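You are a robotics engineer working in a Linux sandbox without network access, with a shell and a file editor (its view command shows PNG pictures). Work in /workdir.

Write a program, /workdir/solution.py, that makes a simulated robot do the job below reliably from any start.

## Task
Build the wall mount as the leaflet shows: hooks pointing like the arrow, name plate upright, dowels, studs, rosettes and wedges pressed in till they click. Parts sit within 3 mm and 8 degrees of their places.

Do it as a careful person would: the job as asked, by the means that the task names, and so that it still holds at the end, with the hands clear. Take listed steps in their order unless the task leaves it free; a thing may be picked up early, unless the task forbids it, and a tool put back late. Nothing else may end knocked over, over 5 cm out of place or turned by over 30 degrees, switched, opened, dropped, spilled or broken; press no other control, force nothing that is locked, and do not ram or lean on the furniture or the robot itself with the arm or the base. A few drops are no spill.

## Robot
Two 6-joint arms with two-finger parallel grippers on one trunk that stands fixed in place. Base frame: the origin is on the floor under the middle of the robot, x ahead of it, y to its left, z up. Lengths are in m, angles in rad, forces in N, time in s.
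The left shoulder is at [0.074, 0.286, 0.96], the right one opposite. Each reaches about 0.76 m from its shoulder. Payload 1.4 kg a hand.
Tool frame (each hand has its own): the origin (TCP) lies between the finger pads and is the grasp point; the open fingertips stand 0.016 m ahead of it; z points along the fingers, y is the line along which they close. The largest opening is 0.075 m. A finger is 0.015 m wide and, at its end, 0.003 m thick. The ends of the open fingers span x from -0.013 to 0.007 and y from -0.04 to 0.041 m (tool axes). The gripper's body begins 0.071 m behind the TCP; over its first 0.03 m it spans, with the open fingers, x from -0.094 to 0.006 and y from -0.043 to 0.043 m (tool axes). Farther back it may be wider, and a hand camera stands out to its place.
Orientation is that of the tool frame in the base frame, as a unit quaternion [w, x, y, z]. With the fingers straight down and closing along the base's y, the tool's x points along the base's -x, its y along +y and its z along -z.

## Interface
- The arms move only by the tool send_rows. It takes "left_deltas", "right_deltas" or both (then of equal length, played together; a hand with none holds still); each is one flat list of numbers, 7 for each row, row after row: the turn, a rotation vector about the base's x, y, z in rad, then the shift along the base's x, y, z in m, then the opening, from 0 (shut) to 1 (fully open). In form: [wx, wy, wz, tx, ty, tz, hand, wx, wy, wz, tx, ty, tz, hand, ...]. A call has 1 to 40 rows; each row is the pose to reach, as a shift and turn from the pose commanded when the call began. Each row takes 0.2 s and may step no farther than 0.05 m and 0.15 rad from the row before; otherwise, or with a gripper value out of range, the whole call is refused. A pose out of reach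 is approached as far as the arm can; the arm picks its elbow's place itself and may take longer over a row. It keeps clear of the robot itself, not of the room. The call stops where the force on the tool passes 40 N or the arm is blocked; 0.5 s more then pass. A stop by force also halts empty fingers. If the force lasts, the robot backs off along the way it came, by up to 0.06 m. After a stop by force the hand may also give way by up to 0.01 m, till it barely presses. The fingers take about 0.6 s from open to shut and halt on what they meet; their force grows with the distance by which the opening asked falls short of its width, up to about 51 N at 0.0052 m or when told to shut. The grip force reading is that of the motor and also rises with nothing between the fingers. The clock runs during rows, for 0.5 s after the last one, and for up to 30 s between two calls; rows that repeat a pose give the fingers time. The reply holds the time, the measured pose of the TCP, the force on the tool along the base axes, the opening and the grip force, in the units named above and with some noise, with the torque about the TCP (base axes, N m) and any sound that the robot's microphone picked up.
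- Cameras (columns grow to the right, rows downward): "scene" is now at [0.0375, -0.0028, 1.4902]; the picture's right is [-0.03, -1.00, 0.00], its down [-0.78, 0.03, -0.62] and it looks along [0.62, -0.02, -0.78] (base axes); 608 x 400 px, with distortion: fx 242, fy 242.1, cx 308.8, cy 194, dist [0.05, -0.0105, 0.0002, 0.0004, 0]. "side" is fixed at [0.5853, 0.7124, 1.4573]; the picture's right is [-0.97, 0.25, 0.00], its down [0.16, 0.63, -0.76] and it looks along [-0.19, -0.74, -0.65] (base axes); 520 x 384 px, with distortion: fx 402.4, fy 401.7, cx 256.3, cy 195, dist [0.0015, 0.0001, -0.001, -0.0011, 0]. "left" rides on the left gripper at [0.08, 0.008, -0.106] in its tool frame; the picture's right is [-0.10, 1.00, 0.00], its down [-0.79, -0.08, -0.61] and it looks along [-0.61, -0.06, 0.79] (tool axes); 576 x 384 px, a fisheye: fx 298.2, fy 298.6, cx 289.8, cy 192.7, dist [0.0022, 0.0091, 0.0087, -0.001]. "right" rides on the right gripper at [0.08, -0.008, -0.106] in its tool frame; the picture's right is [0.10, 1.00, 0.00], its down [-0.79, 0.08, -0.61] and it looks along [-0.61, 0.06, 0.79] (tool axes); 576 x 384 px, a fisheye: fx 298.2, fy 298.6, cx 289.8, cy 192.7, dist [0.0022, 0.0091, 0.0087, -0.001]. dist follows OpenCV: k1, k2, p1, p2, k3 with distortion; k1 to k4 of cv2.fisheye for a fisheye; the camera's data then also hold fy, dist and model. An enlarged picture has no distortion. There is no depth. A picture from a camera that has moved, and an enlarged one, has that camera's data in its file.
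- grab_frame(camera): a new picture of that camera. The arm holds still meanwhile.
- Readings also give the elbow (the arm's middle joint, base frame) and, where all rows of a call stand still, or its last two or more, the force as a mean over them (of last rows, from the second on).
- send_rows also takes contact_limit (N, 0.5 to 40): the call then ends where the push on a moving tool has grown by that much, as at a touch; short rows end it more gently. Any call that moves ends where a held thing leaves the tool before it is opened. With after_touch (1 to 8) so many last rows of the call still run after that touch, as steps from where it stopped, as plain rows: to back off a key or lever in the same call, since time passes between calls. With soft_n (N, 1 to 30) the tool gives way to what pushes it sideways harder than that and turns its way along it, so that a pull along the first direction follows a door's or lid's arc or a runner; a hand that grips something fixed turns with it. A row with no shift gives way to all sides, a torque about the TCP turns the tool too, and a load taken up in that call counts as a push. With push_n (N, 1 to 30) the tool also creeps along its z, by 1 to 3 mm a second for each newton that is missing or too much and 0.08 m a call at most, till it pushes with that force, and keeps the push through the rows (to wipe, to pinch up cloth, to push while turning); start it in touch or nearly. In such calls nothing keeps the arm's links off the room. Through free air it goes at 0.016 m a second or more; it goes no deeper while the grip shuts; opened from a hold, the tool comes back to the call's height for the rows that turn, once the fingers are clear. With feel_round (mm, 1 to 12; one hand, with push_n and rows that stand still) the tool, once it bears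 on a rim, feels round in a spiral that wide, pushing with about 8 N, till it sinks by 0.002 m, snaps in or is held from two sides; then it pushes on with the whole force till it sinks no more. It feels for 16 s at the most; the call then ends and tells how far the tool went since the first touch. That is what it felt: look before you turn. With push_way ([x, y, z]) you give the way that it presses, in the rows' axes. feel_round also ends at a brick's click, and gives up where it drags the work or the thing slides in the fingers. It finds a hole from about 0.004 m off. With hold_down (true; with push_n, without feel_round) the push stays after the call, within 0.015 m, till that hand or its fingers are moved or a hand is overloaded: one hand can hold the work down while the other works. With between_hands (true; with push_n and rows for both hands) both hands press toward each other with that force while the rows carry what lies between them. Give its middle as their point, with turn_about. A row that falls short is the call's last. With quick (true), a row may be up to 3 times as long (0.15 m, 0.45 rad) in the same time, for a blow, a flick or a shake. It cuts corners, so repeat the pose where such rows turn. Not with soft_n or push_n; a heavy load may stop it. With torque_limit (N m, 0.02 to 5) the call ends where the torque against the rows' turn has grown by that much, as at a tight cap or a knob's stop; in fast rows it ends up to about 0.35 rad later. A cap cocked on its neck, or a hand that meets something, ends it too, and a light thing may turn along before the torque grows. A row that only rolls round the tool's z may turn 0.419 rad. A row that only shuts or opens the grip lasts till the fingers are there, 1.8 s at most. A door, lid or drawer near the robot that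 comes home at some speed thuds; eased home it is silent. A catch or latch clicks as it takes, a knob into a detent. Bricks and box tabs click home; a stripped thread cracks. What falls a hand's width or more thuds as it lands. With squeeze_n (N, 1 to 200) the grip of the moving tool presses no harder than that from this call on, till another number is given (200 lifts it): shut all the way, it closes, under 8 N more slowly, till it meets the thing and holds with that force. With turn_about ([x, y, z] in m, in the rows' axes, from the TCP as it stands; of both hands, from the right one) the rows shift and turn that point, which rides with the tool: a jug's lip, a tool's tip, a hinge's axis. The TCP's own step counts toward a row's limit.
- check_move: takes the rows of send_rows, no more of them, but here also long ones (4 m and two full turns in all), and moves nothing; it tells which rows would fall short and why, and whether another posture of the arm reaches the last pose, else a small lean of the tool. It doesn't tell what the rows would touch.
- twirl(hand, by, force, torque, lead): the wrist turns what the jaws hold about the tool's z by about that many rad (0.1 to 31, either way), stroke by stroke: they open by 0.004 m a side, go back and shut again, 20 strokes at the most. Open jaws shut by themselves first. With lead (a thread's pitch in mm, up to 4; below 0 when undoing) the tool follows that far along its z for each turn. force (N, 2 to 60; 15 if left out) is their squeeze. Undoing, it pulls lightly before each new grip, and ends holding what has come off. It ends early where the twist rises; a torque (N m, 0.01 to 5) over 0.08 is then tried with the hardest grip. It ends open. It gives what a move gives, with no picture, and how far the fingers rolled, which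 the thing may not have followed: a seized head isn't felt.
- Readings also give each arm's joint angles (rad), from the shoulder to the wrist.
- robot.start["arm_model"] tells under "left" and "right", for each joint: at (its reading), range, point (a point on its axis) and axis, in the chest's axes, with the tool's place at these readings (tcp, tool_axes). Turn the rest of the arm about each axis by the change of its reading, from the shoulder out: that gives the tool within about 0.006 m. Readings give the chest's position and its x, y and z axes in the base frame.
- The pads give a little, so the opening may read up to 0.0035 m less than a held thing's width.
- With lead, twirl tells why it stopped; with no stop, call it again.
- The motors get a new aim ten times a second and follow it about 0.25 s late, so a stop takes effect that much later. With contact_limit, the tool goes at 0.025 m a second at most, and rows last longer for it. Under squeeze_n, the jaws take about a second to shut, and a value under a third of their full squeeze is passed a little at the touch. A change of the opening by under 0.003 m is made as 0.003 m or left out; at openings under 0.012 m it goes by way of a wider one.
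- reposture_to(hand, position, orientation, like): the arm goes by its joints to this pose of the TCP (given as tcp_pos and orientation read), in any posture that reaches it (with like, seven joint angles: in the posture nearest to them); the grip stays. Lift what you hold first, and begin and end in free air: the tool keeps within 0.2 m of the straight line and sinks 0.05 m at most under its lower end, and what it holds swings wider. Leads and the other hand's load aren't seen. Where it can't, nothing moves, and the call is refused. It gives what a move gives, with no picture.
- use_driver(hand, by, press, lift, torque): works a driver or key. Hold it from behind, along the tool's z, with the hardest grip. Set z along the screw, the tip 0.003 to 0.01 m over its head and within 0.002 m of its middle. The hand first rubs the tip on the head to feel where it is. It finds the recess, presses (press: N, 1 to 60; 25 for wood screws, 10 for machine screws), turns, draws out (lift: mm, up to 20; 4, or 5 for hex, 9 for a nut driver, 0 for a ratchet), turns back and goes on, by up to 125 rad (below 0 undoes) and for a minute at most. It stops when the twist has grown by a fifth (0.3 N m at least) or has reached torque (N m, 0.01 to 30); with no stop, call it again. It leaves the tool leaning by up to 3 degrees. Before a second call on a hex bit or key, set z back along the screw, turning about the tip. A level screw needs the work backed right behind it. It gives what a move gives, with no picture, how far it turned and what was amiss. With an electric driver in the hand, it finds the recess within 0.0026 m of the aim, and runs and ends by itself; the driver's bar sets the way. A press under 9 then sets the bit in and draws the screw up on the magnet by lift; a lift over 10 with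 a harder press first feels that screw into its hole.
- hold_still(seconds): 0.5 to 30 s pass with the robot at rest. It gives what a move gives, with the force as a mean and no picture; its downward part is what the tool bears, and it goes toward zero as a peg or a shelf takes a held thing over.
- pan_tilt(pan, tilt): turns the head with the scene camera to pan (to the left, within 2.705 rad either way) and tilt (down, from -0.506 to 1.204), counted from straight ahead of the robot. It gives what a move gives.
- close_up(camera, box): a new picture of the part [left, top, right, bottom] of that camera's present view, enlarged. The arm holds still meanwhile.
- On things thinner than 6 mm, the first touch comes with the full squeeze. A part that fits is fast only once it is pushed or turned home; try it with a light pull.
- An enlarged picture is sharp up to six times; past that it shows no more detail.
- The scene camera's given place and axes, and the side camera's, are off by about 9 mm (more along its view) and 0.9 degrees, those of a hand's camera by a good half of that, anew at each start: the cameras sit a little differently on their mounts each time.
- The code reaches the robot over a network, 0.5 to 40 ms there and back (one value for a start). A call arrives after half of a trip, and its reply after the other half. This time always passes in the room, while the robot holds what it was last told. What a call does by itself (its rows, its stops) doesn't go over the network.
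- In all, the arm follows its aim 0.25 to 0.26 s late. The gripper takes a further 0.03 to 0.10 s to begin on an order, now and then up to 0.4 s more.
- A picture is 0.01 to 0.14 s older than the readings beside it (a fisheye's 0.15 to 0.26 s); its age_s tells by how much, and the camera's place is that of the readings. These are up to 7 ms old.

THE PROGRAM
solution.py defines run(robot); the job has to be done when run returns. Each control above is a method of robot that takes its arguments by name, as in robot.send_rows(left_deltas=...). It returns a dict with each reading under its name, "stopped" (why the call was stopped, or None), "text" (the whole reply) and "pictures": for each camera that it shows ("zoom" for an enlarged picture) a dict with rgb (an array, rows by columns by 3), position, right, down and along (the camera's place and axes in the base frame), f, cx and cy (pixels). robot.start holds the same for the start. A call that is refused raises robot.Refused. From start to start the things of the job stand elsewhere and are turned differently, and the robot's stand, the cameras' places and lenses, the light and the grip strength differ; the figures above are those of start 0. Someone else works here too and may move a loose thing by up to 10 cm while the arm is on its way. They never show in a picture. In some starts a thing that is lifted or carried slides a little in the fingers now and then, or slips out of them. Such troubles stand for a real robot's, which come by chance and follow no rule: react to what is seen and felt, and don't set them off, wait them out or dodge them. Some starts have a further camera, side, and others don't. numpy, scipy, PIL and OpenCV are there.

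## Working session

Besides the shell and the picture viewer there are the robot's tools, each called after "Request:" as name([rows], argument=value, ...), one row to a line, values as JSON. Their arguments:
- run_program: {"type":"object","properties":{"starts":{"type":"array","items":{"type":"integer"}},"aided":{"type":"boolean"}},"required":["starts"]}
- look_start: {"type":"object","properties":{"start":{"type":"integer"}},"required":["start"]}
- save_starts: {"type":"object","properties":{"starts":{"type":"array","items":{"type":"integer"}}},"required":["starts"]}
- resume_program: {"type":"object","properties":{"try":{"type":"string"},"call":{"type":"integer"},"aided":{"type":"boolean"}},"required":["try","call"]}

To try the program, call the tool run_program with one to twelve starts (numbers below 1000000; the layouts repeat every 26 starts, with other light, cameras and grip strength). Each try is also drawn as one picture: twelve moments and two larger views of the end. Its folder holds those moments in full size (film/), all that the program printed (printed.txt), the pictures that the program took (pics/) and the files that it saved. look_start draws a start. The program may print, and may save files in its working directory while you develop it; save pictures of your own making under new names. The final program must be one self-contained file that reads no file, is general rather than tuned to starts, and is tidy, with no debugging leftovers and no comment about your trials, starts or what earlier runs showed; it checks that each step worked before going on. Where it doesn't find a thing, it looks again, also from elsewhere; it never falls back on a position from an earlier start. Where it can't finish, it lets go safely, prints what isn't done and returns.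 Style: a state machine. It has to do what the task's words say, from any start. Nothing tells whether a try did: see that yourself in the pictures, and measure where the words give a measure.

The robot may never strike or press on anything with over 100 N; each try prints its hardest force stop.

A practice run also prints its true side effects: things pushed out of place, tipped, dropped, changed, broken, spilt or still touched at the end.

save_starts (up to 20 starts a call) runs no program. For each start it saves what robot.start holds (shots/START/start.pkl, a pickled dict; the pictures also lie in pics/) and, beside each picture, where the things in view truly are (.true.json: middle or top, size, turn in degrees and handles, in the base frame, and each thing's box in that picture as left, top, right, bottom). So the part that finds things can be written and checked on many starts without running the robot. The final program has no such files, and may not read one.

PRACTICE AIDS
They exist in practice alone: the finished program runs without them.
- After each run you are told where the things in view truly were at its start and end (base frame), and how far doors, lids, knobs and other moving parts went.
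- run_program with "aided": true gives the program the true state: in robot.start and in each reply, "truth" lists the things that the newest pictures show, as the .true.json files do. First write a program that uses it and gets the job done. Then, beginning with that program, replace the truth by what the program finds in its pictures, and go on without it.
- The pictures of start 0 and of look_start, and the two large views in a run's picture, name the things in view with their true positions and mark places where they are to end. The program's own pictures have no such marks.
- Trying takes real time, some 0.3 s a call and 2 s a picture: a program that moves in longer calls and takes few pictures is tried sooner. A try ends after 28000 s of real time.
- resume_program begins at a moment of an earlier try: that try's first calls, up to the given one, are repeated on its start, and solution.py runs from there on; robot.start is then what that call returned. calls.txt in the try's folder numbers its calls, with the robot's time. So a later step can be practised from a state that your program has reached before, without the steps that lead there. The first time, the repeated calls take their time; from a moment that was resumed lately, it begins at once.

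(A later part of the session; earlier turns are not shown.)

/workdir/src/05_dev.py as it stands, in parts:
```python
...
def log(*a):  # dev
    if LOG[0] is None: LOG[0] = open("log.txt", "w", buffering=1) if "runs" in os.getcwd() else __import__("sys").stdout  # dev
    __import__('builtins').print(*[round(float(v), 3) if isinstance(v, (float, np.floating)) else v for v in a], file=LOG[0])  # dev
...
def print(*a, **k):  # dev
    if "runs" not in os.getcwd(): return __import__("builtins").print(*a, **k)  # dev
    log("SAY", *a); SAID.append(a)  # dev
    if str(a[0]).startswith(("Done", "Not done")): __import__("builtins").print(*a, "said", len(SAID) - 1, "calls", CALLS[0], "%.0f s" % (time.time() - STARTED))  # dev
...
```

```bash
cd /workdir; grep -n -A14 "== ALIGN batten 634" runs/018_start58/log.txt | cut -c1-260; A=1 W=200 ./lg 018_start60 '/== (CARRY) plate/{p=1} /== APPROACH stud/{p=0} p' | head -90
```

```text
672:== ALIGN batten 634 s, cpu 63, 459 MB
673-  #269 grab_frame left
674-look left False 291 0.795 [0.0 0.4 0.2 | 0.1 -0.1 -0.1]
675-held [-0.7 -0.0 -0.4 | 0.9 0.7 0.1] 0.899 0.984 moved at [ 1.8 76.4 56.7] axis [-0.3 -0.9]
676-miss [1.8 1.4 13.7 | -0.9 0.3 -0.2]
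677-  #270 t411 left 11 {'contact_limit': 12} at [18.7 76.9 58.1] F [-0.7, -0.2, 1.7] gap 39.2/59 stopped in row 7 (left hand): the force on the tool changed by as much as was asked; the commanded pose now lies on the row's line, as far along as th
678-     lag [-0.7 -2.4 -10.1 | 0.4 -0.0 0.3]
679-SAY align: the hand or the batten met something on the way down
680-== RECOVER batten 640 s, cpu 64, 459 MB
681-  #271 t412 left 2  at [18.7 76.9 58.1] F [-0.8, 0.7, 1.7] gap 38.9/59
682-     lag [0.0 0.0 0.0 | 0.0 0.0 0.0]
683-release at [ 58. 242.  14.] +1/0 False
684-== CARRY batten 642 s, cpu 64, 459 MB
685-  #272 t415 left 14  at [ 75.5 241.9  30.9] F [-0.8, 0.2, 0.2] gap 38.9/59
686-     lag [0.7 0.1 2.2 | -0.2 0.1 -0.2]
== CARRY plate 579 s, cpu 50, 447 MB
  #252 t383 left 27  at [-22.6 241.2  33.6] F [-1.1, -0.3, 0.1] gap 31.0/60
== ALIGN plate 588 s, cpu 51, 447 MB
held [-0.8 -0.1 0.2 | -0.3 -0.4 -0.3] 0.821 0.988 still at [-25.5 245.6  13.2] axis [ 0.7 -0. ]
miss [-1.5 1.6 10.2 | 0.0 0.7 0.2]
  #255 t386 left 11 {'contact_limit': 12} at [-21.6 239.8  23.8] F [0.8, -0.3, -0.4] gap 31.0/60
held [-0.1 -0.0 0.1 | 0.0 -0.1 -0.0] 0.788 0.988 still at [-24.3 242.7   3.2] axis [-0.  -0.2]
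miss [-0.3 -1.3 0.2 | 0.2 -0.0 0.0]
== ENTER plate 597 s, cpu 51, 447 MB
== PUSH plate 597 s, cpu 51, 447 MB
  #258 t389 left 8 {'contact_limit': 16} at [-20.9 240.4  21.2] F [0.1, 0.1, 0.4] gap 31.0/60
held [-0.0 -0.0 0.1 | 0.0 -0.0 -0.0] 0.858 0.987 still at [-23.5 244.2   0.5] axis [ 0.1 -0.1]
== RELEASE plate 603 s, cpu 52, 447 MB
  #261 t391 left 6  at [-21.7 239.6  35.9] F [-3.2, -0.3, -0.3] gap 45.9/0
== CHECK plate 605 s, cpu 52, 447 MB
label 0.121 0.0
refit plate [-0.9 -0.6 -1.3 | -0.6 0.4 -0.1] 0.664 at [-24.5 243.6  -1.3]
== SURVEY plate 607 s, cpu 52, 447 MB
  #264 t396 left 21  at [-386.2  331.   288.1] F [0.3, 0.3, 0.9] gap 45.9/0
tray at [0.1 0.2 -0.0 | -0.0 0.0 -0.0] 0.764
== PLAN None 616 s, cpu 54, 447 MB
route plate 1.996 [(0, [0.0, 0.0, 19.0], 1.0)]
plan left 1.996 width 32.0 ('+45/-60', 7.0, array([-24.5, 243.6,   0.4])) ('+45/-90', 7.0, array([ 0.,  0., 19.])) grip [ 0.    -1.636 18.814]
== APPROACH plate 616 s, cpu 54, 447 MB
  #270 t403 left 19  at [-32.1 254.   86.7] F [-1.0, -0.4, 0.6] gap 45.9/0
label 0.168 0.0
refit plate [1.5 0.1 -0.3 | 0.6 -0.4 0.0] 0.621 at [-23.  243.8   0.1]
  #273 t406 left 8 {'contact_limit': 20} at [-30.1 256.6  37. ] F [0.0, 0.2, 0.6] gap 45.9/0
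refit plate [-0.1 0.2 0.2 | -0.0 -0.2 0.3] 0.632 at [-23.1 244.    0.3]
== GRASP plate 629 s, cpu 55, 447 MB
  #276 t410 left 10 {'contact_limit': 15} at [-22.7 242.9  21.5] F [0.8, -0.6, 0.0] gap 45.9/0
miss [-0.5 -0.9 2.2 | -0.3 -0.1 -0.1]
  #278 t412 left 10 {'contact_limit': 15} at [-22.2 244.1  19.6] F [0.4, -0.1, 0.6] gap 45.9/0
miss [-0.1 2.8 0.6 | -0.1 -0.2 0.2]
  #280 t415 left 10 {'contact_limit': 15} at [-22.1 241.3  18.2] F [-0.8, -0.3, 0.6] gap 45.9/0
miss [0.1 -0.3 -0.9 | 0.1 -0.0 0.3]
  #282 t417 left 2  at [-21.4 241.9  18.4] F [-0.2, 0.4, 0.1] gap 30.7/60
== CARRY plate 640 s, cpu 56, 447 MB
  #284 t421 left 18  at [-0.3 -1.  50.6] F [-3.9, 0.7, -0.4] gap 30.7/60
== ALIGN plate 644 s, cpu 56, 447 MB
held [-0.7 -0.1 0.1 | 0.3 -0.1 -0.2] 0.804 0.99 still at [-0.5 -0.2 33. ] axis [0.9 0.1]
miss [-0.5 -0.2 12.8 | -0.1 0.9 0.2]
  #287 t424 left 11 {'contact_limit': 12} at [-0.1 -2.  38.8] F [-1.5, 0.0, 0.1] gap 30.7/60
held [0.2 0.1 -0.0 | 0.2 -0.2 0.1] 0.849 0.766 still at [ 0.4 -1.  21.1] axis [0.  0.2]
miss [0.4 -1.0 0.9 | -0.2 0.0 0.3]
  #290 t427 left 11 {'contact_limit': 12} at [-0.6 -1.3 38.2] F [0.6, 0.9, 0.4] gap 30.7/60
held [-0.2 -0.0 0.0 | 0.2 0.1 0.0] 0.888 0.632 still at [-0.2 -0.4 20.6] axis [ 0.1 -0.3]
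miss [-0.2 -0.4 0.4 | 0.3 0.1 0.3]
== ENTER plate 657 s, cpu 57, 447 MB
== RELEASE plate 657 s, cpu 57, 447 MB
  #293 t430 left 7  at [-1.7 15.  53.7] F [2.7, 0.1, -0.4] gap 45.5/0
== CHECK plate 659 s, cpu 57, 447 MB
label 0.105 0.0
refit plate [-0.2 -2.1 -2.1 | -0.5 -0.0 -0.4] 0.851 at [-0.4 -2.5 18.5]
SAY The plate is off its place.
== SURVEY plate 661 s, cpu 57, 447 MB
  #296 t436 left 26  at [-384.8  330.9  287.2] F [0.1, 1.1, 0.8] gap 45.5/0
tray at [0.1 0.2 -0.0 | -0.0 0.0 0.0] 0.751
== PLAN None 670 s, cpu 60, 453 MB
route plate 1.615 [(0, [0.0, 0.0, 19.0], 1.0)]
plan left 1.615 width 32.0 ('-30/90', 7.0, array([-0.4, -2.5, 18.5])) ('-30/90', 7.0, array([ 0.,  0., 19.])) grip [ 0.    12.085 19.575]
== APPROACH plate 670 s, cpu 60, 453 MB
  #302 t444 left 23  at [ -5.8  20.6 107.2] F [0.2, 0.1, -0.5] gap 45.5/0
label 0.171 0.0
refit plate [-0.2 2.1 0.6 | -0.3 -0.1 -0.1] 0.68 at [-0.6 -0.4 19.1]
== CHECK plate 678 s, cpu 61, 453 MB
label 0.179 0.0
refit plate [-0.0 -0.0 0.1 | -0.1 0.2 -0.0] 0.701 at [-0.6 -0.5 19.2]
off by [-0.6 -0.5 0.2 | -0.6 0.2 -0.2]
placed plate [-0.6 -0.5 0.2 | -0.6 0.2 -0.2] home True
== SURVEY plate 681 s, cpu 61, 453 MB
  #307 t450 left 23  at [-386.2  329.9  290. ] F [1.2, 0.4, 0.5] gap 45.5/0
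tray at [0.1 0.2 -0.0 | -0.0 0.0 -0.0] 0.752
== PLAN None 689 s, cpu 63, 453 MB
route stud 2.575 [(0, [0.0, 31.0, 9.0], 1.0)]
route stud 3.04 [(0, [0.0, 31.0, 15.0], 1.0)]
plan left 2.575 width 14.0 ('-35/60', 7.0, array([-186., -110.,    0.])) ('-35/90', 4.5, array([ 0., 31.,  9.])) grip [ 5.122  0.    36.673]
```

```bash
cd /workdir; A=1 W=200 ./lg 018_start61 '/== (CARRY) plate/{p=1} /== APPROACH stud/{p=0} p' | head -60
```

```text
== CARRY plate 609 s, cpu 56, 452 MB
  #262 t399 left 23  at [-0.9 15.5 51.4] F [1.1, -0.1, -0.5] gap 30.7/51
== ALIGN plate 615 s, cpu 56, 452 MB
held [-0.6 0.1 0.1 | -0.3 0.2 0.1] 0.815 0.99 still at [-0.7  2.1 32.4] axis [ 0.1 -0.7]
miss [-0.7 2.1 12.2 | 0.7 0.1 0.7]
  #265 t402 left 11 {'contact_limit': 12} at [ 0.1 13.6 40. ] F [-2.5, -0.2, -0.4] gap 30.7/51
held [0.1 0.0 0.0 | 0.0 -0.0 -0.1] 0.933 0.582 still at [-0.5 -0.8 21.3] axis [ 0.1 -0.4]
miss [-0.5 -0.8 1.1 | 0.4 0.1 0.2]
  #268 t405 left 11 {'contact_limit': 12} at [ 0.3 14.3 38.6] F [-1.3, 0.3, 0.1] gap 30.7/51
held [0.0 0.1 0.0 | 0.0 0.0 0.0] 0.905 0.534 moved at [-0.5 -0.9 21.2] axis [-0.4  0.1]
miss [-0.5 -0.9 1.0 | -0.1 -0.4 -0.1]
  #271 t408 left 11 {'contact_limit': 12} at [ 1.2 15.1 38. ] F [-0.4, 0.9, -0.4] gap 30.7/51
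held [0.0 0.0 0.0 | 0.0 -0.1 0.0] 0.817 0.582 moved at [ 0.5 -0.6 21.5] axis [-0.9  0.1]
miss [0.5 -0.6 1.3 | -0.1 -0.9 -0.1]
== ENTER plate 633 s, cpu 57, 452 MB
== PUSH plate 633 s, cpu 57, 452 MB
  #274 t411 left 8 {'contact_limit': 16} at [ 0.6 13.6 37.9] F [2.9, -0.6, 3.4] gap 30.7/50
held [-0.1 0.1 -0.0 | 0.2 0.1 0.3] 0.807 0.582 moved at [-0.6 -2.7 22.4] axis [-0.5  0.5]
SAY push: the plate stops short
== RECOVER plate 641 s, cpu 57, 452 MB
  #277 t412 left 2  at [ 0.6 13.6 37.9] F [2.2, -0.8, 2.5] gap 30.7/51
release at [-100. -230.    0.] +50/-30 False
== CARRY plate 645 s, cpu 58, 452 MB
  #278 t418 left 24  at [-114.6 -222.1   32.7] F [-0.2, 0.0, 0.7] gap 30.7/51
== ALIGN plate 652 s, cpu 58, 452 MB
held [-0.2 -0.2 0.4 | -0.3 0.1 -0.4] 0.852 0.99 moved at [-101.1 -230.5   13.9] axis [ 0.4 -0.2]
miss [-1.1 -0.5 10.9 | 0.2 0.4 -0.1]
  #281 t421 left 11 {'contact_limit': 12} at [-114.9 -221.2   21.4] F [-0.4, -0.5, -0.1] gap 30.7/51
held [0.0 -0.0 -0.0 | -0.0 0.0 -0.2] 0.834 0.99 still at [ -99.2 -227.4    2.2] axis [ 0.5 -0.2]
miss [0.8 2.6 -0.8 | 0.2 0.5 0.3]
  #284 t424 left 11 {'contact_limit': 12} at [-115.4 -222.8   21.7] F [-1.2, 0.5, 1.2] gap 30.7/51
held [-0.2 0.1 0.2 | -0.0 -0.0 0.2] 0.829 0.99 still at [ -99.6 -229.1    2.9] axis [-0.1 -0.1]
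miss [0.4 0.9 -0.1 | 0.1 -0.1 0.1]
== ENTER plate 667 s, cpu 59, 452 MB
== PUSH plate 667 s, cpu 59, 452 MB
  #287 t427 left 8 {'contact_limit': 16} at [-114.6 -224.2   19.6] F [-0.6, 1.2, -1.0] gap 30.7/51
held [-0.1 -0.1 0.2 | 0.1 -0.0 -0.0] 0.881 0.988 still at [ -99.2 -231.4    0.7] axis [-0.3  0.2]
== RELEASE plate 672 s, cpu 59, 452 MB
  #290 t429 left 7  at [-132.3 -212.9   33.5] F [0.9, -1.0, -0.5] gap 45.6/0
== CHECK plate 674 s, cpu 59, 452 MB
label 0.167 0.0
refit plate [0.6 -0.5 0.1 | 0.0 -0.0 -0.0] 0.745 at [ -98.6 -231.9    0.1]
== SURVEY plate 676 s, cpu 59, 452 MB
  #293 t437 left 34  at [-389.3  379.   288. ] F [0.1, -0.3, -0.6] gap 45.6/0
tray at [0.4 0.1 0.0 | -0.0 -0.0 -0.0] 0.717
== PLAN None 686 s, cpu 61, 452 MB
route plate 2.589 [(0, [0.0, 0.0, 19.0], 1.0)]
plan left 2.589 width 32.0 ('+50/-30', 7.0, array([ -98.6, -231.9,    0.1])) ('+50/-90', 7.0, array([ 0.,  0., 19.])) grip [-0.    -0.674 18.216]
== APPROACH plate 686 s, cpu 61, 452 MB
  #299 t446 left 34  at [-117.1 -221.8   85.4] F [-1.1, 0.3, 0.3] gap 45.6/0
label 0.157 0.0
refit plate [-0.7 0.4 -0.7 | -0.1 -0.2 0.2] 0.706 at [ -99.3 -231.5   -0.5]
  #302 t450 left 8 {'contact_limit': 20} at [-116.8 -221.2   35.3] F [-0.9, 1.2, 0.3] gap 45.6/0
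refit plate [-0.9 0.5 0.7 | 0.1 -0.0 -0.1] 0.614 at [-100.1 -230.9    0.2]
== GRASP plate 699 s, cpu 62, 452 MB
  #305 t454 left 10 {'contact_limit': 15} at [ -98.8 -230.9   20.2] F [-0.3, 1.1, 0.3] gap 45.6/0
miss [-0.2 -0.6 1.9 | -0.6 0.2 0.1]
  #307 t456 left 10 {'contact_limit': 15} at [ -98.4 -231.    18.7] F [-1.5, 1.7, 0.2] gap 45.6/0
miss [0.7 -0.3 0.5 | -0.1 -0.1 -0.1]
  #309 t458 left 2  at [ -98.7 -231.6   18.7] F [-1.2, 1.9, 1.6] gap 30.7/51
```

```bash
cd /workdir; ls runs/018_start61/dbg | awk '$0>"0255" && $0<"0280"' | tr '\n' ' '; W=200 ./lg 018_start61 '/^plan/ {l=$0} /== CARRY plate/{print l}'; cat exp/pics.py; ls runs/018_start61 runs/018_start61/pics | head -30
```

```text
0257_refit.jpg 0261_grasp.jpg 0264_held.jpg 0267_held.jpg 0270_held.jpg 0273_held.jpg 0276_held.jpg plan left 2.188 width 32.0 ('+50/-29', 7.0, array([-187.7,   -1.9,    0.1])) ('+50/-90', 7.0, array([ 0.,  0., 19.])) grip [ 0.    15.326 18.216]
plan left 2.188 width 32.0 ('+50/-29', 7.0, array([-187.7,   -1.9,    0.1])) ('+50/-90', 7.0, array([ 0.,  0., 19.])) grip [ 0.    15.326 18.216]
plan left 2.589 width 32.0 ('+50/-30', 7.0, array([ -98.6, -231.9,    0.1])) ('+50/-90', 7.0, array([ 0.,  0., 19.])) grip [-0.    -0.674 18.216]
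import glob,cv2,numpy as np,sys
# pics.py size run:call ...
S=int(sys.argv[1]);ims=[]
for a in sys.argv[2:]:
    run,c=a.split(':');f=glob.glob(f'/workdir/runs/{run}/dbg/{int(c):04d}_*.jpg')[0]
    im=cv2.imread(f);h,w=im.shape[:2];k=S/max(h,w);im=cv2.resize(im,None,fx=k,fy=k,interpolation=cv2.INTER_AREA)
    im=(255*(im/255.)**.8).astype('u1')
    M=np.zeros((S,S,3),'u1');M[:im.shape[0],:im.shape[1]]=im
    cv2.putText(M,a,(3,14),0,.5,(0,0,255),1);ims.append(M)
n=min(len(ims),1300//S);ims+=[ims[0]*0]*(-len(ims)%n)
cv2.imwrite('/workdir/v/a.png',np.vstack([np.hstack(ims[k:k+n]) for k in range(0,len(ims),n)]))
runs/018_start61:
calls.txt
dbg
film
film.png
fits.pkl
log.txt
pics
printed.txt
solution.py
states.pkl

runs/018_start61/pics:
000_left.json
000_left.png
000_right.json
000_right.png
000_scene.json
000_scene.png
000_side.json
000_side.png
004_scene.json
004_scene.png
005_zoom.json
005_zoom.png
006_zoom.json
006_zoom.png
007_zoom.json
007_zoom.png
008_zoom.json
```

```bash
cd /workdir; ls runs/018_start61/pics | awk '$0>="272" && $0<"278"'; python3 - <<'E'
import cv2,numpy as np
a=cv2.imread('/workdir/runs/018_start61/pics/275_left.png');b=cv2.imread('/workdir/runs/018_start61/dbg/0276_held.jpg')
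a=cv2.resize(a,None,fx=1.6,fy=1.6,interpolation=cv2.INTER_CUBIC)
b=cv2.resize(b,(600,int(b.shape[0]*600/b.shape[1])))
M=np.zeros((max(a.shape[0],b.shape[0]),a.shape[1]+600,3),'u1');M[:a.shape[0],:a.shape[1]]=a;M[:b.shape[0],a.shape[1]:]=b
cv2.imwrite('/workdir/v/a.png',M)
E
```

```text
272_left.json
272_left.png
274_left.json
274_left.png
277_left.json
277_left.png[ WARN:0@0.010] global loadsave.cpp:275 findDecoder imread_('/workdir/runs/018_start61/pics/275_left.png'): can't open/read file: check file path/integrity
Traceback (most recent call last):
  File "<stdin>", line 3, in <module>
cv2.error: OpenCV(4.12.0) /io/opencv/modules/imgproc/src/resize.cpp:4208: error: (-215:Assertion failed) !ssize.empty() in function 'resize'
```

View /workdir/v/a.png

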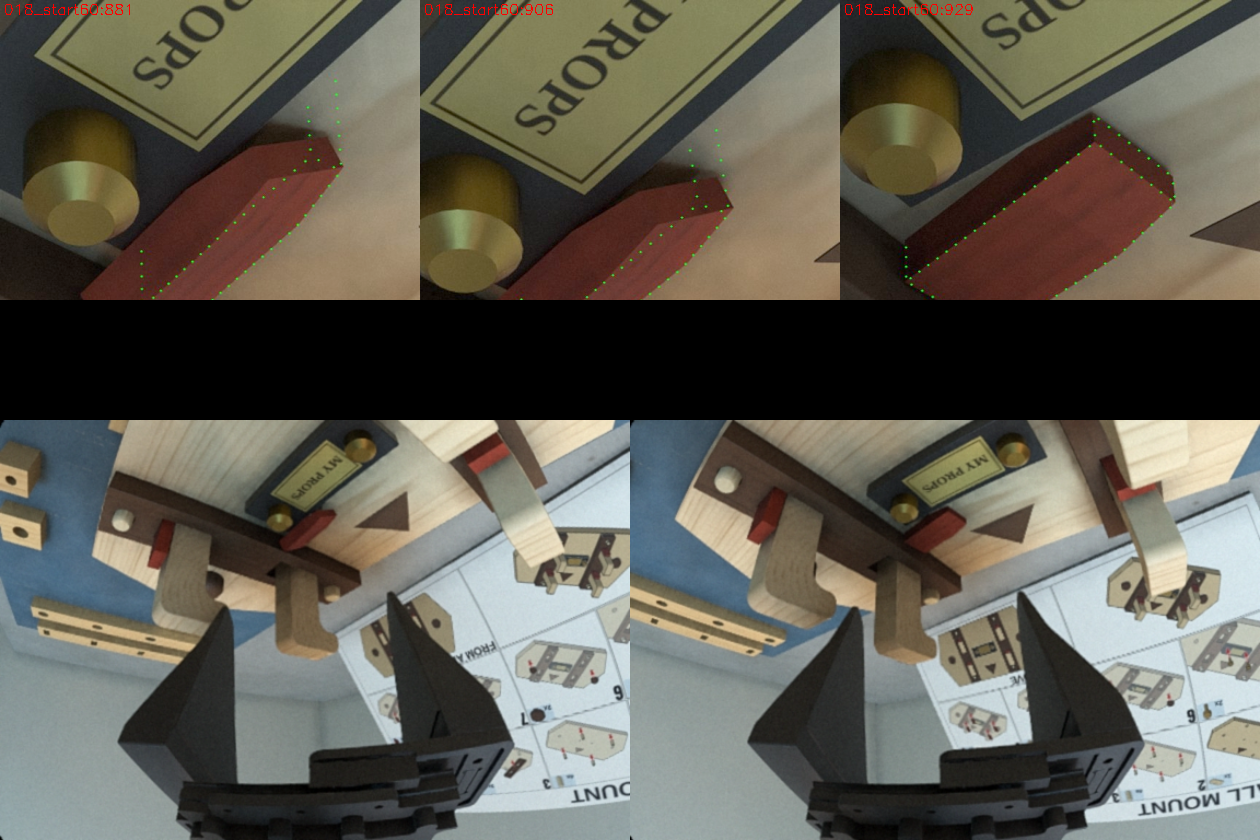

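```bash
cd /workdir; python3 - <<'E'
import cv2,numpy as np
a=cv2.imread('/workdir/runs/018_start61/pics/274_left.png');b=cv2.imread('/workdir/runs/018_start61/dbg/0276_held.jpg')
a=cv2.resize(a,None,fx=1.4,fy=1.4,interpolation=cv2.INTER_CUBIC)
b=cv2.resize(b,(500,int(b.shape[0]*500/b.shape[1])))
M=np.zeros((max(a.shape[0],b.shape[0]),a.shape[1]+500,3),'u1');M[:a.shape[0],:a.shape[1]]=a;M[:b.shape[0],a.shape[1]:]=b
cv2.imwrite('/workdir/v/a.png',M)
E
```

```text
(no output)
```

View /workdir/v/a.png

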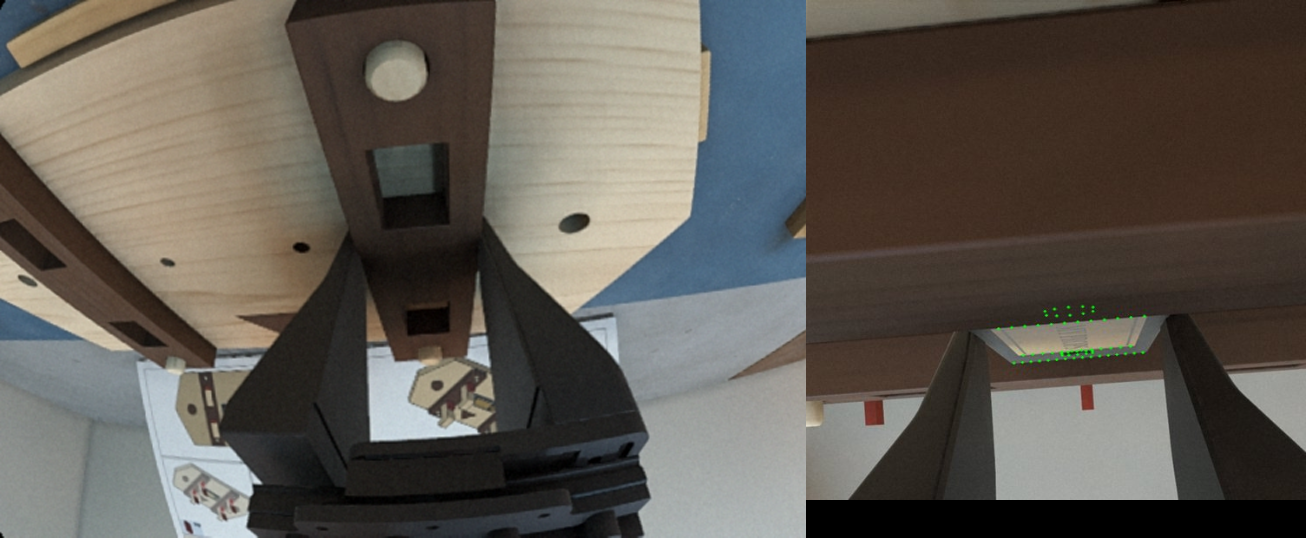

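```bash
cd /workdir; awk '/== CARRY plate 609/{p=1} /== RECOVER plate/{p=0} p' runs/018_start61/log.txt | grep -v "close_up\|grab_frame" | cut -c1-170;  awk '/== GRASP plate 699/{p=1} /== APPROACH stud/{p=0} p' runs/018_start61/log.txt | grep -v "close_up\|grab_frame" | cut -c1-170 | tail -42; cat src/45_gripper.py | head -62
```

```text
== CARRY plate 609 s, cpu 56, 452 MB
  #262 t399 left 23  at [-0.9 15.5 51.4] F [1.1, -0.1, -0.5] gap 30.7/51
     lag [0.8 -0.7 0.7 | -0.5 -0.0 -0.3]
== ALIGN plate 615 s, cpu 56, 452 MB
look left False 219 0.572 [0.1 1.6 -0.1 | -0.0 0.3 0.3]
held [-0.6 0.1 0.1 | -0.3 0.2 0.1] 0.815 0.99 still at [-0.7  2.1 32.4] axis [ 0.1 -0.7]
miss [-0.7 2.1 12.2 | 0.7 0.1 0.7]
  #265 t402 left 11 {'contact_limit': 12} at [ 0.1 13.6 40. ] F [-2.5, -0.2, -0.4] gap 30.7/51
     lag [-0.1 0.0 -1.0 | -0.4 -0.1 -0.2]
look left False 69 0.489 [-0.6 -0.9 0.4 | 0.0 -0.0 -0.0]
held [0.1 0.0 0.0 | 0.0 -0.0 -0.1] 0.933 0.582 still at [-0.5 -0.8 21.3] axis [ 0.1 -0.4]
miss [-0.5 -0.8 1.1 | 0.4 0.1 0.2]
  #268 t405 left 11 {'contact_limit': 12} at [ 0.3 14.3 38.6] F [-1.3, 0.3, 0.1] gap 30.7/51
     lag [0.1 0.1 -0.5 | -0.2 -0.1 -0.2]
look left False 66 0.498 [-0.4 -0.6 1.1 | -0.0 -0.5 -0.0]
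held [0.0 0.1 0.0 | 0.0 0.0 0.0] 0.905 0.534 moved at [-0.5 -0.9 21.2] axis [-0.4  0.1]
miss [-0.5 -0.9 1.0 | -0.1 -0.4 -0.1]
  #271 t408 left 11 {'contact_limit': 12} at [ 1.2 15.1 38. ] F [-0.4, 0.9, -0.4] gap 30.7/51
     lag [-0.6 -0.3 -0.4 | -0.2 0.3 -0.2]
look left False 66 0.497 [-0.1 -0.6 1.0 | 0.1 -0.4 0.0]
held [0.0 0.0 0.0 | 0.0 -0.1 0.0] 0.817 0.582 moved at [ 0.5 -0.6 21.5] axis [-0.9  0.1]
miss [0.5 -0.6 1.3 | -0.1 -0.9 -0.1]
== ENTER plate 633 s, cpu 57, 452 MB
== PUSH plate 633 s, cpu 57, 452 MB
  #274 t411 left 8 {'contact_limit': 16} at [ 0.6 13.6 37.9] F [2.9, -0.6, 3.4] gap 30.7/50
     lag [-0.2 1.8 -2.9 | 0.3 0.4 0.3]
look left False 65 0.517 [-0.4 -0.3 0.8 | -0.1 -0.3 -0.1]
held [-0.1 0.1 -0.0 | 0.2 0.1 0.3] 0.807 0.582 moved at [-0.6 -2.7 22.4] axis [-0.5  0.5]
SAY push: the plate stops short
== GRASP plate 699 s, cpu 62, 452 MB
  #305 t454 left 10 {'contact_limit': 15} at [ -98.8 -230.9   20.2] F [-0.3, 1.1, 0.3] gap 45.6/0
     lag [-0.2 0.4 -1.9 | 0.5 -0.2 -0.1]
look left False 357 0.575 [-0.4 -0.3 0.2 | -0.0 0.0 -0.0]
miss [-0.2 -0.6 1.9 | -0.6 0.2 0.1]
  #307 t456 left 10 {'contact_limit': 15} at [ -98.4 -231.    18.7] F [-1.5, 1.7, 0.2] gap 45.6/0
     lag [-0.7 0.9 -1.7 | 0.4 0.0 0.0]
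look left False 347 0.577 [0.3 0.4 0.1 | -0.0 0.0 -0.0]
miss [0.7 -0.3 0.5 | -0.1 -0.1 -0.1]
  #309 t458 left 2  at [ -98.7 -231.6   18.7] F [-1.2, 1.9, 1.6] gap 30.7/51
     lag [-0.4 1.4 -1.7 | 0.3 0.0 -0.0]
== CARRY plate 708 s, cpu 63, 452 MB
  #311 t463 left 24  at [ 0.   0.  52.2] F [-1.8, 0.2, 0.9] gap 30.7/51
     lag [-0.0 -1.4 -0.5 | -0.2 0.1 -0.0]
== ALIGN plate 713 s, cpu 63, 452 MB
look left False 223 0.59 [-0.1 1.6 -0.1 | -0.0 0.3 0.4]
held [-0.1 0.0 0.3 | 0.2 0.3 -0.2] 0.826 0.99 still at [-0.1  2.8 33.4] axis [ 0.4 -0.4]
miss [-0.1 2.8 13.2 | 0.4 0.4 0.4]
  #314 t466 left 11 {'contact_limit': 12} at [-0.4 -1.7 38.2] F [2.3, 0.2, 1.5] gap 30.7/51
     lag [0.3 -1.0 0.9 | 0.0 0.0 -0.0]
look left False 63 0.478 [0.0 -0.6 1.1 | 0.1 -0.4 0.1]
held [0.1 -0.0 0.0 | 0.0 -0.1 -0.0] 0.875 0.514 moved at [-0.2  0.4 20.3] axis [-0.4  0. ]
miss [-0.2 0.4 0.1 | -0.0 -0.4 0.1]
== ENTER plate 723 s, cpu 64, 452 MB
== RELEASE plate 723 s, cpu 64, 452 MB
  #317 t469 left 7  at [-1.1 19.  52.7] F [2.1, -0.3, 0.1] gap 45.6/0
     lag [0.5 -0.5 2.2 | -0.3 -0.2 -0.1]
== CHECK plate 726 s, cpu 64, 452 MB
look left False 257 0.54 [-1.4 -1.0 -1.4 | -0.1 0.4 -0.3]
label 0.118 0.0
refit plate [-0.2 0.1 -1.5 | -0.0 0.4 -0.1] 0.832 at [-0.4  0.5 18.8]
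off by [-0.4 0.5 -0.2 | -0.1 0.0 0.0]
placed plate [-0.4 0.5 -0.2 | -0.1 0.0 0.0] home True
== SURVEY plate 728 s, cpu 64, 452 MB
  #320 t475 left 26  at [-389.2  379.5  289.3] F [1.3, 1.5, 0.5] gap 45.6/0
     lag [0.2 -0.6 -1.6 | 0.1 0.2 0.3]
tray at [0.4 0.1 0.0 | -0.0 -0.0 -0.0] 0.707
== PLAN None 735 s, cpu 65, 452 MB
route stud 2.317 [(0, [0.0, 31.0, 9.0], 1.0)]
route stud 2.317 [(0, [0.0, 31.0, 9.0], 1.0)]
plan left 2.317 width 14.0 ('+25/15', 7.0, array([-138.6,  277.2,    0. ])) ('+25/-30', 4.5, array([ 0., 31.,  9.])) grip [-2.111  0.    37.808]
# ---------------------------------------------------------------- the gripper, in the tool frame

# Cuts through a finger: z, its far edge's x, and its thickness. The edge on the camera's side is straight.
FINGER = np.array([(16, -5, 3), (-12.6, -31, 7.3), (-38, -56, 18), (-48, -73, 22), (-54, -95, 25),
                   (-72, -95, 28)]) * MM
FINGER_EDGE = 7 * MM
TIP = 16 * MM
CAMERA = np.array([0.08, 0, -0.106, 1])
WRIST = np.array([-0.044, 0, -0.1663, 1])


@functools.lru_cache(maxsize=None)
def gripper_shape(gap_mm):
    """The fingers and the body, as far as the hand's own camera sees them."""
    shape = Shape(1)
    for side in (-1, 1):
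        for cuts in zip(FINGER, FINGER[1:]):
            shape.solids.append(Solid([(x, side * (gap_mm * MM / 2 + y), z) for z, far, thick in cuts
                                       for x in (far, FINGER_EDGE) for y in (0, thick)]))
    shape.solids.append(Solid(box_corners((-0.094, 0.008), (-0.046, 0.046), (-0.101, -0.06))))
    return shape


def finger_outline(view, gap):
    """The fingers' contours against the room, for a view whose pose is given in the tool frame."""
    strokes = [((7, 3.2, 11), (7, 7.3, -12.6), 16, EY), ((7, 7.3, -12.6), (7, 18.8, -40), 20, EY),
               ((6, 0.8, 16), (6, 2.2, 16), 8, EZ)]
    if gap > 0.05:
        strokes.append(((-14.8, 0, 5), (-37.9, 0, -30), 12, -EY))
    points, outs = [], []
    for mirror, (a, b, count, away) in itertools.product(((1, 1, 1), (1, -1, 1)), strokes):
        a, b = ((np.array(end) * MM + EY * gap / 2) * mirror for end in (a, b))
        points.append(a + (np.arange(count)[:, None] + 0.5) / count * (b - a))
        out = unit(np.cross(b - a, points[-1] - view.eye))
        outs.append(out * np.sign(out @ (away * mirror))[:, None])
    points, outs = np.vstack(points), np.vstack(outs)
    keep = view.holds(view.project(points))
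    return Outline(points[keep], outs[keep], np.ones(keep.sum(), bool), -np.ones(keep.sum()))


def find_mount(views, gaps):
    """The camera's true pose in the tool frame, from the empty fingers in its pictures; and the fit's support."""
    told = views[0].pose
    line, light = finger_outline(views[0], gaps[0]), np.log(views[0].blurred(1.5).sum(2) + 0.01)

    def contrast(step):
        outside, inside = (sample(light, views[0].project(line.points + line.out * by, nudged(told, step)))
                           for by in (2 * MM, -2 * MM))
        return np.tanh(outside - inside).mean()

    prior = np.repeat([6 * MM, 0.3 * DEG], 3)
    x, _ = search(contrast, prior)
    for reach in (6, 3, 2):
        for view in views:
            view.pose = nudged(told, x)
        matches = [EdgeMatch(v, finger_outline(v, gap), reach * v.focal[0] / 400) for v, gap in zip(views, gaps)]
        x, _, weights = fit_edges(matches, lambda m, step: m.view.project(m.line.points, nudged(told, step)),
                                  prior, np.geomspace(1.0, 0.4, 6), x)
    return nudged(told, x), weights.mean()


@functools.lru_cache(maxsize=None)
```

```bash
cd /workdir; cat > exp/looks.py <<'E'
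import glob,re,sys,numpy as np
R=[]
for f in glob.glob('/workdir/runs/%s_start*/log.txt'%sys.argv[1]):
    st=''
    for l in open(f):
        if l.startswith('=='): st=' '.join(l.split()[1:3])
        m=re.match(r'look (\w+) (\w+) (\d+) ([\d.]+) \[(.*) \| (.*)\]',l)
        if m and not st.startswith('CALIB'): R.append((st,m[2]=='True',int(m[3]),float(m[4]),np.array(m[5].split(),float),np.array(m[6].split(),float),f.split('/')[-2]))
n=np.array([r[2] for r in R]);w=np.array([r[3] for r in R]);d=np.array([np.linalg.norm(r[4]) for r in R])
print(len(R),'rough',sum(r[1] for r in R))
for a,b in ((0,61),(61,100),(100,140),(140,200),(200,300),(300,999)):
    k=(n>=a)&(n<b)
    if k.any(): print(a,b,k.sum(),'w %.2f'%w[k].mean(),'low w',(w[k]<=.45).sum(),'resid med %.1f p90 %.1f'%(np.median(d[k]),np.percentile(d[k],90)))
from collections import Counter
print(Counter(r[0] for r in R if r[2]<140))
print(Counter((r[0],r[6]) for r in R if r[3]<=.45))
E
python3 exp/looks.py 018; cat exp/entries.py
```

```text
1529 rough 12
0 61 1 w 0.94 low w 0 resid med 0.5 p90 0.5
61 100 13 w 0.63 low w 0 resid med 1.2 p90 1.9
100 140 27 w 0.80 low w 0 resid med 0.8 p90 2.0
140 200 89 w 0.77 low w 3 resid med 0.9 p90 2.5
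200 300 326 w 0.79 low w 9 resid med 0.7 p90 2.3
300 999 1069 w 0.80 low w 12 resid med 0.7 p90 1.9
Counter({'GRASP dowel': 9, 'ALIGN rosette': 6, 'APPROACH hook': 5, 'APPROACH dowel': 4, 'ALIGN plate': 4, 'GRASP hook': 3, 'GRASP rosette': 2, 'ENTER rosette': 2, 'PUSH plate': 1, 'ENTER stud': 1, 'PUSH stud': 1, 'PUSH rosette': 1, 'ENTER hook': 1, 'PUSH hook': 1})
Counter({('GRASP rosette', '018_start66'): 4, ('GRASP rosette', '018_start60'): 4, ('ALIGN rosette', '018_start52'): 2, ('PUSH rosette', '018_start52'): 2, ('CHECK rosette', '018_start52'): 2, ('APPROACH plate', '018_start61'): 2, ('GRASP plate', '018_start61'): 2, ('GRASP plate', '018_start60'): 2, ('APPROACH dowel', '018_start54'): 2, ('GRASP dowel', '018_start54'): 2})
from lib import *
import re
rows=[]
for run in sorted(r.split('/')[-1] for a in sys.argv[1].split(',') for r in glob.glob('runs/%s_*'%a)):
    last=None;s=None;L=open(f'runs/{run}/log.txt').read().split('\n')
    for i,l in enumerate(L):
        if l.startswith('=='): s,kind=l.split()[1:3]
        if l.startswith('plan '): hand=l.split()[1];le=re.findall(r"\('([^']*)'",l)[1]
        if l.startswith('  #') and 'contact_limit' in l: stopped='stopped' in l
        m=re.match(r'held.* at \[([^\]]*)\]',l)
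        if m:
            p=np.array(m[1].split(),float)
            if s=='ALIGN': last=p
            if s=='ENTER':
                P=min((q for q in PLACES if q.kind.name==kind),key=lambda q:np.linalg.norm(q.pose[:2,3]/MM-p[:2])) if kind in [q.kind.name for q in PLACES] else None
                c=P.pose[:3,3]/MM
                if np.linalg.norm(c[:2]-p[:2])<12: rows.append((run[2:3]+run[9:],kind,hand[0],le,c[:2],last[:2]-c[:2],last[2]-c[2]-P.travel/MM,p[:2]-c[:2],p[2]-P.last_rim/MM,L[i+1]=='BLOCKED',stopped,'hidden' in l))
for r in rows:
    if r[9] or len(sys.argv)>2 and r[1] in sys.argv[2]: print(*r[:4],r[4].round(),'from',r[5].round(1),round(r[6],1),'to',r[7].round(1),round(r[8],1),'BLOCKED'*r[9],'stop'*r[10],'hidden'*r[11])
for k in KINDS:
    R=[r for r in rows if r[1]==k.name];ok=[r for r in R if not r[9]]
    if ok: print(k.name,len(R),'blocked',len(R)-len(ok),'from',np.mean([r[5] for r in ok],0).round(2),np.std([r[5] for r in ok],0).round(2),'in',np.mean([r[7] for r in ok],0).round(2),np.std([r[7] for r in ok],0).round(2))
```

```bash
cd /workdir; ./py exp/entries.py 018 dowel,stud,rosette 2>&1 | sort -k2,2 -s | cut -c1-150
```

```text
batten 14 blocked 0 from [0.02 0.04] [0.51 0.55] in [0.24 0.04] [0.47 0.33]
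stud 17 blocked 3 from [-0.12  0.09] [0.49 0.53] in [-0.16 -0.04] [0.29 0.24]
rosette 18 blocked 4 from [-0.06 -0.09] [0.38 0.44] in [ 0.04 -0.04] [0.4  0.42]
wedge 26 blocked 0 from [-0.37 -0.32] [1.17 0.64] in [-0.09 -0.45] [0.59 0.72]
hook 28 blocked 0 from [-1.34  0.06] [0.87 0.6 ] in [-1.09  0.04] [0.84 0.89]
dowel 35 blocked 7 from [-0.11  0.09] [0.4  0.45] in [ 0.11 -0.15] [0.42 0.23]
852 dowel r +35/-30 [ 79. -75.] from [-0.9  0.1] 4.0 to [ 0.  -0.2] -6.4   
852 dowel l +35/-30 [79. 75.] from [0.2 0.8] 3.6 to [0.3 0. ] -4.5   
852 dowel r -5/-75 [-79. -75.] from [-0.7  0.8] 3.8 to [ 0.1 -0.2] -7.3   
852 dowel r -20/-60 [-79.  75.] from [-0.8  0. ] 0.2 to [ 0.3 -0.2] -3.9   
854 dowel r +35/15 [ 79. -75.] from [-0.3 -0.8] 1.9 to [ 0.2 -0.2] -5.6   
854 dowel l +50/-0 [79. 75.] from [0.1 0.1] 3.9 to [-0.5 -0.4] -0.6 BLOCKED stop 
854 dowel l +50/-0 [79. 75.] from [0. 0.] 3.2 to [-0.1 -0.7] -0.8 BLOCKED stop 
854 dowel l +50/-0 [79. 75.] from [0.8 0.1] 2.5 to [ 4.8 -1. ] 0.4 BLOCKED stop 
854 dowel l +50/-0 [79. 75.] from [-0.5  0.5] 4.0 to [-0.8  0. ] -6.4   
854 dowel r -5/-75 [-79. -75.] from [-0.3  0.1] 2.5 to [0.3 0. ] -5.3   
854 dowel l -35/75 [-79.  75.] from [0.3 0.2] 2.7 to [-0.3 -2. ] -1.5 BLOCKED stop 
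854 dowel l -35/75 [-79.  75.] from [-0.2  0.1] 2.8 to [-0.3 -0.8] -5.1   
858 dowel r -15/-75 [ 79. -75.] from [-0.3 -0.5] 2.9 to [ 0.1 -0.2] -4.4   
858 dowel r +35/45 [79. 75.] from [0.5 0. ] 4.7 to [ 0.  -0.1] -1.6 BLOCKED stop 
858 dowel r +35/45 [79. 75.] from [ 0.5 -0.4] 4.5 to [ 0.1 -0.1] -4.4   
858 dowel r +0/-45 [-79. -75.] from [0.  0.1] 2.8 to [ 0.2 -0.4] -7.5   
858 dowel r -40/165 [-79.  75.] from [ 0.2 -0.3] 3.8 to [0.1 0. ] -3.7   
860 dowel r +50/30 [ 79. -75.] from [-0.4  0.2] 2.5 to [0.6 0.5] -0.2 BLOCKED stop 
860 dowel r +50/30 [ 79. -75.] from [ 0.3 -0.1] 1.9 to [ 0.1 -0.2] -4.2   
860 dowel l +50/-0 [79. 75.] from [-0.3 -0.4] 3.1 to [0. 0.] -5.8   
860 dowel r +45/-0 [-79. -75.] from [-0.5  0.6] 5.1 to [-0.4 -0.1] -6.9   
860 dowel r +45/30 [-79.  75.] from [0. 0.] 4.2 to [-0.4 -0.1] -6.9   
861 dowel r +45/15 [ 79. -75.] from [0.5 0.2] 2.7 to [0.8 0.6] -0.6 BLOCKED  
861 dowel r +45/15 [ 79. -75.] from [0.7 0.8] 5.0 to [ 0.2 -0.1] -6.5   
861 dowel l +40/-0 [79. 75.] from [-0.2 -0.3] 2.9 to [1.7 0.1] -4.7   
861 dowel r -5/-75 [-79. -75.] from [0.3 0. ] 3.4 to [ 0.5 -0.4] -7.3   
861 dowel r +35/30 [-79.  75.] from [-0.1 -0.2] 3.0 to [0.4 0.4] -6.1   
866 dowel r +30/-15 [ 79. -75.] from [-0.4 -0.1] 2.5 to [ 0.3 -0.2] -6.2   
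866 dowel l +40/-90 [79. 75.] from [-0.1  0.5] 3.5 to [ 0.1 -0.7] -6.3   
866 dowel r +0/-45 [-79. -75.] from [ 0.2 -0.2] 3.2 to [0. 0.] -7.2   
866 dowel r -10/165 [-79.  75.] from [0.1 0.8] 3.6 to [-0.3  0. ] -6.4   
897 dowel r +30/15 [ 79. -75.] from [ 0.5 -0.2] 4.8 to [ 0.3 -0.1] -6.5   
897 dowel l +30/-30 [79. 75.] from [-0.5  0.4] 1.5 to [0.3 0. ] -3.6   
897 dowel r -5/-75 [-79. -75.] from [-0.4  0.7] 2.3 to [-0.1 -0.1] -2.4  stop 
897 dowel r +35/-0 [-79.  75.] from [ 0.3 -0.4] 3.5 to [-0.3 -0.3] -6.8   
852 rosette r -5/-75 [   0. -135.] from [-0.1 -0.4] 3.8 to [0.1 0.4] -8.3   
852 rosette l -45/90 [  0. 135.] from [-0.4 -0.4] 2.8 to [-0.3  0. ] -7.2   
854 rosette r -5/-75 [   0. -135.] from [ 0.1 -0.4] 2.1 to [ 0.4 -0.3] -7.2   
854 rosette l +0/-105 [  0. 135.] from [-0.5 -0.1] 2.5 to [-0.1  0.2] -6.9   
858 rosette l +0/-105 [  0. 135.] from [0.1 0. ] 3.5 to [0.3 0.2] -8.2   
858 rosette l -10/60 [   0. -135.] from [-0.1 -0.1] 4.5 to [ 0.1 -0.6] -7.1   
860 rosette l -5/105 [  0. 135.] from [-0.3 -0.3] 2.7 to [-0.  0.] -6.7   
860 rosette r +60/30 [   0. -135.] from [ 0.2 -0.5] 3.8 to [ 3.7 -0.3] -0.2 BLOCKED stop 
860 rosette r +60/30 [   0. -135.] from [-0.8 -0.7] 2.4 to [-1. -1.] -6.8   
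861 rosette l -10/-120 [  0. 135.] from [0.2 0. ] 3.7 to [0.5 0.4] -5.7   
861 rosette r -40/-90 [   0. -135.] from [ 0.7 -0.8] 3.8 to [ 0.5 -0.6] -6.8   
866 rosette r -5/-75 [   0. -135.] from [0.  0.5] 4.7 to [-0.3  0.3] -7.6   
866 rosette l -35/75 [  0. 135.] from [-0.5 -0.4] 2.5 to [-0.4 -0.3] -0.7 BLOCKED  
866 rosette l -35/75 [  0. 135.] from [0.4 0.1] 5.5 to [ 0.4 -0.5] -0.5 BLOCKED  
866 rosette l -35/75 [  0. 135.] from [ 1.4 -0.5] 3.6 to [ 0.9 -1.1] 0.2 BLOCKED  
866 rosette l -35/75 [  0. 135.] from [-0.4  0.8] 4.0 to [-0.3  0.3] -7.3   
897 rosette r -5/-75 [   0. -135.] from [0.4 0.5] 3.9 to [0.3 0.2] -7.2   
897 rosette l +0/-105 [  0. 135.] from [0.2 0.1] 3.5 to [0.3 0. ] -5.4   
852 stud r +0/-75 [  0. -31.] from [-0.4  0.9] 2.4 to [0.1 0.1] -5.8   
852 stud l -30/-150 [ 0. 31.] from [0.2 0.9] 3.3 to [-0.2 -0.1] -6.8   
854 stud l +15/-30 [ 0. 31.] from [-0.1  0. ] 2.4 to [ 0.1 -0.1] -4.9   
854 stud l +20/-30 [  0. -31.] from [0.8 0.7] 3.1 to [-0.2  0.3] -7.8   
858 stud l +0/-0 [ 0. 31.] from [-0.7  0.6] 1.8 to [-0.3 -0.1] -7.1   
858 stud l +0/30 [  0. -31.] from [0.1 0.1] 2.5 to [-0.4 -0.1] -5.0   
860 stud l -35/90 [ 0. 31.] from [0.7 0.4] 3.9 to [-0.   0.5] -6.8   
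860 stud r +50/75 [  0. -31.] from [ 0.2 -0.5] 5.0 to [-0.6 -0.1] -5.2   
861 stud l +25/-30 [ 0. 31.] from [-1.  0.] 2.5 to [ 0.3 -0.2] -4.3   
861 stud l +30/-30 [  0. -31.] from [-0.1  0. ] 3.0 to [-0.6  0.2] -5.1   
866 stud l +0/60 [ 0. 31.] from [-0.5 -0.4] 3.0 to [-0.2 -0.1] -6.2   
866 stud r +15/45 [  0. -31.] from [-0.6  0. ] 3.2 to [ 0.2 -0.3] -6.2   
897 stud l +20/-30 [ 0. 31.] from [ 0.6 -0.5] 4.0 to [ 0.6 -1.5] 0.2 BLOCKED  
897 stud l +20/-30 [ 0. 31.] from [ 0.4 -1.2] 5.3 to [-0.2 -1.7] 0.3 BLOCKED stop 
897 stud l +20/-30 [ 0. 31.] from [ 1.2 -1.3] 3.2 to [ 0.4 -2.2] 0.4 BLOCKED stop 
897 stud l +20/-30 [ 0. 31.] from [-0.2 -0.5] 3.6 to [-0.5  0. ] -5.3   
897 stud r -15/-90 [  0. -31.] from [-0.1 -0.9] 4.4 to [ 0.1 -0.5] -5.9   
```

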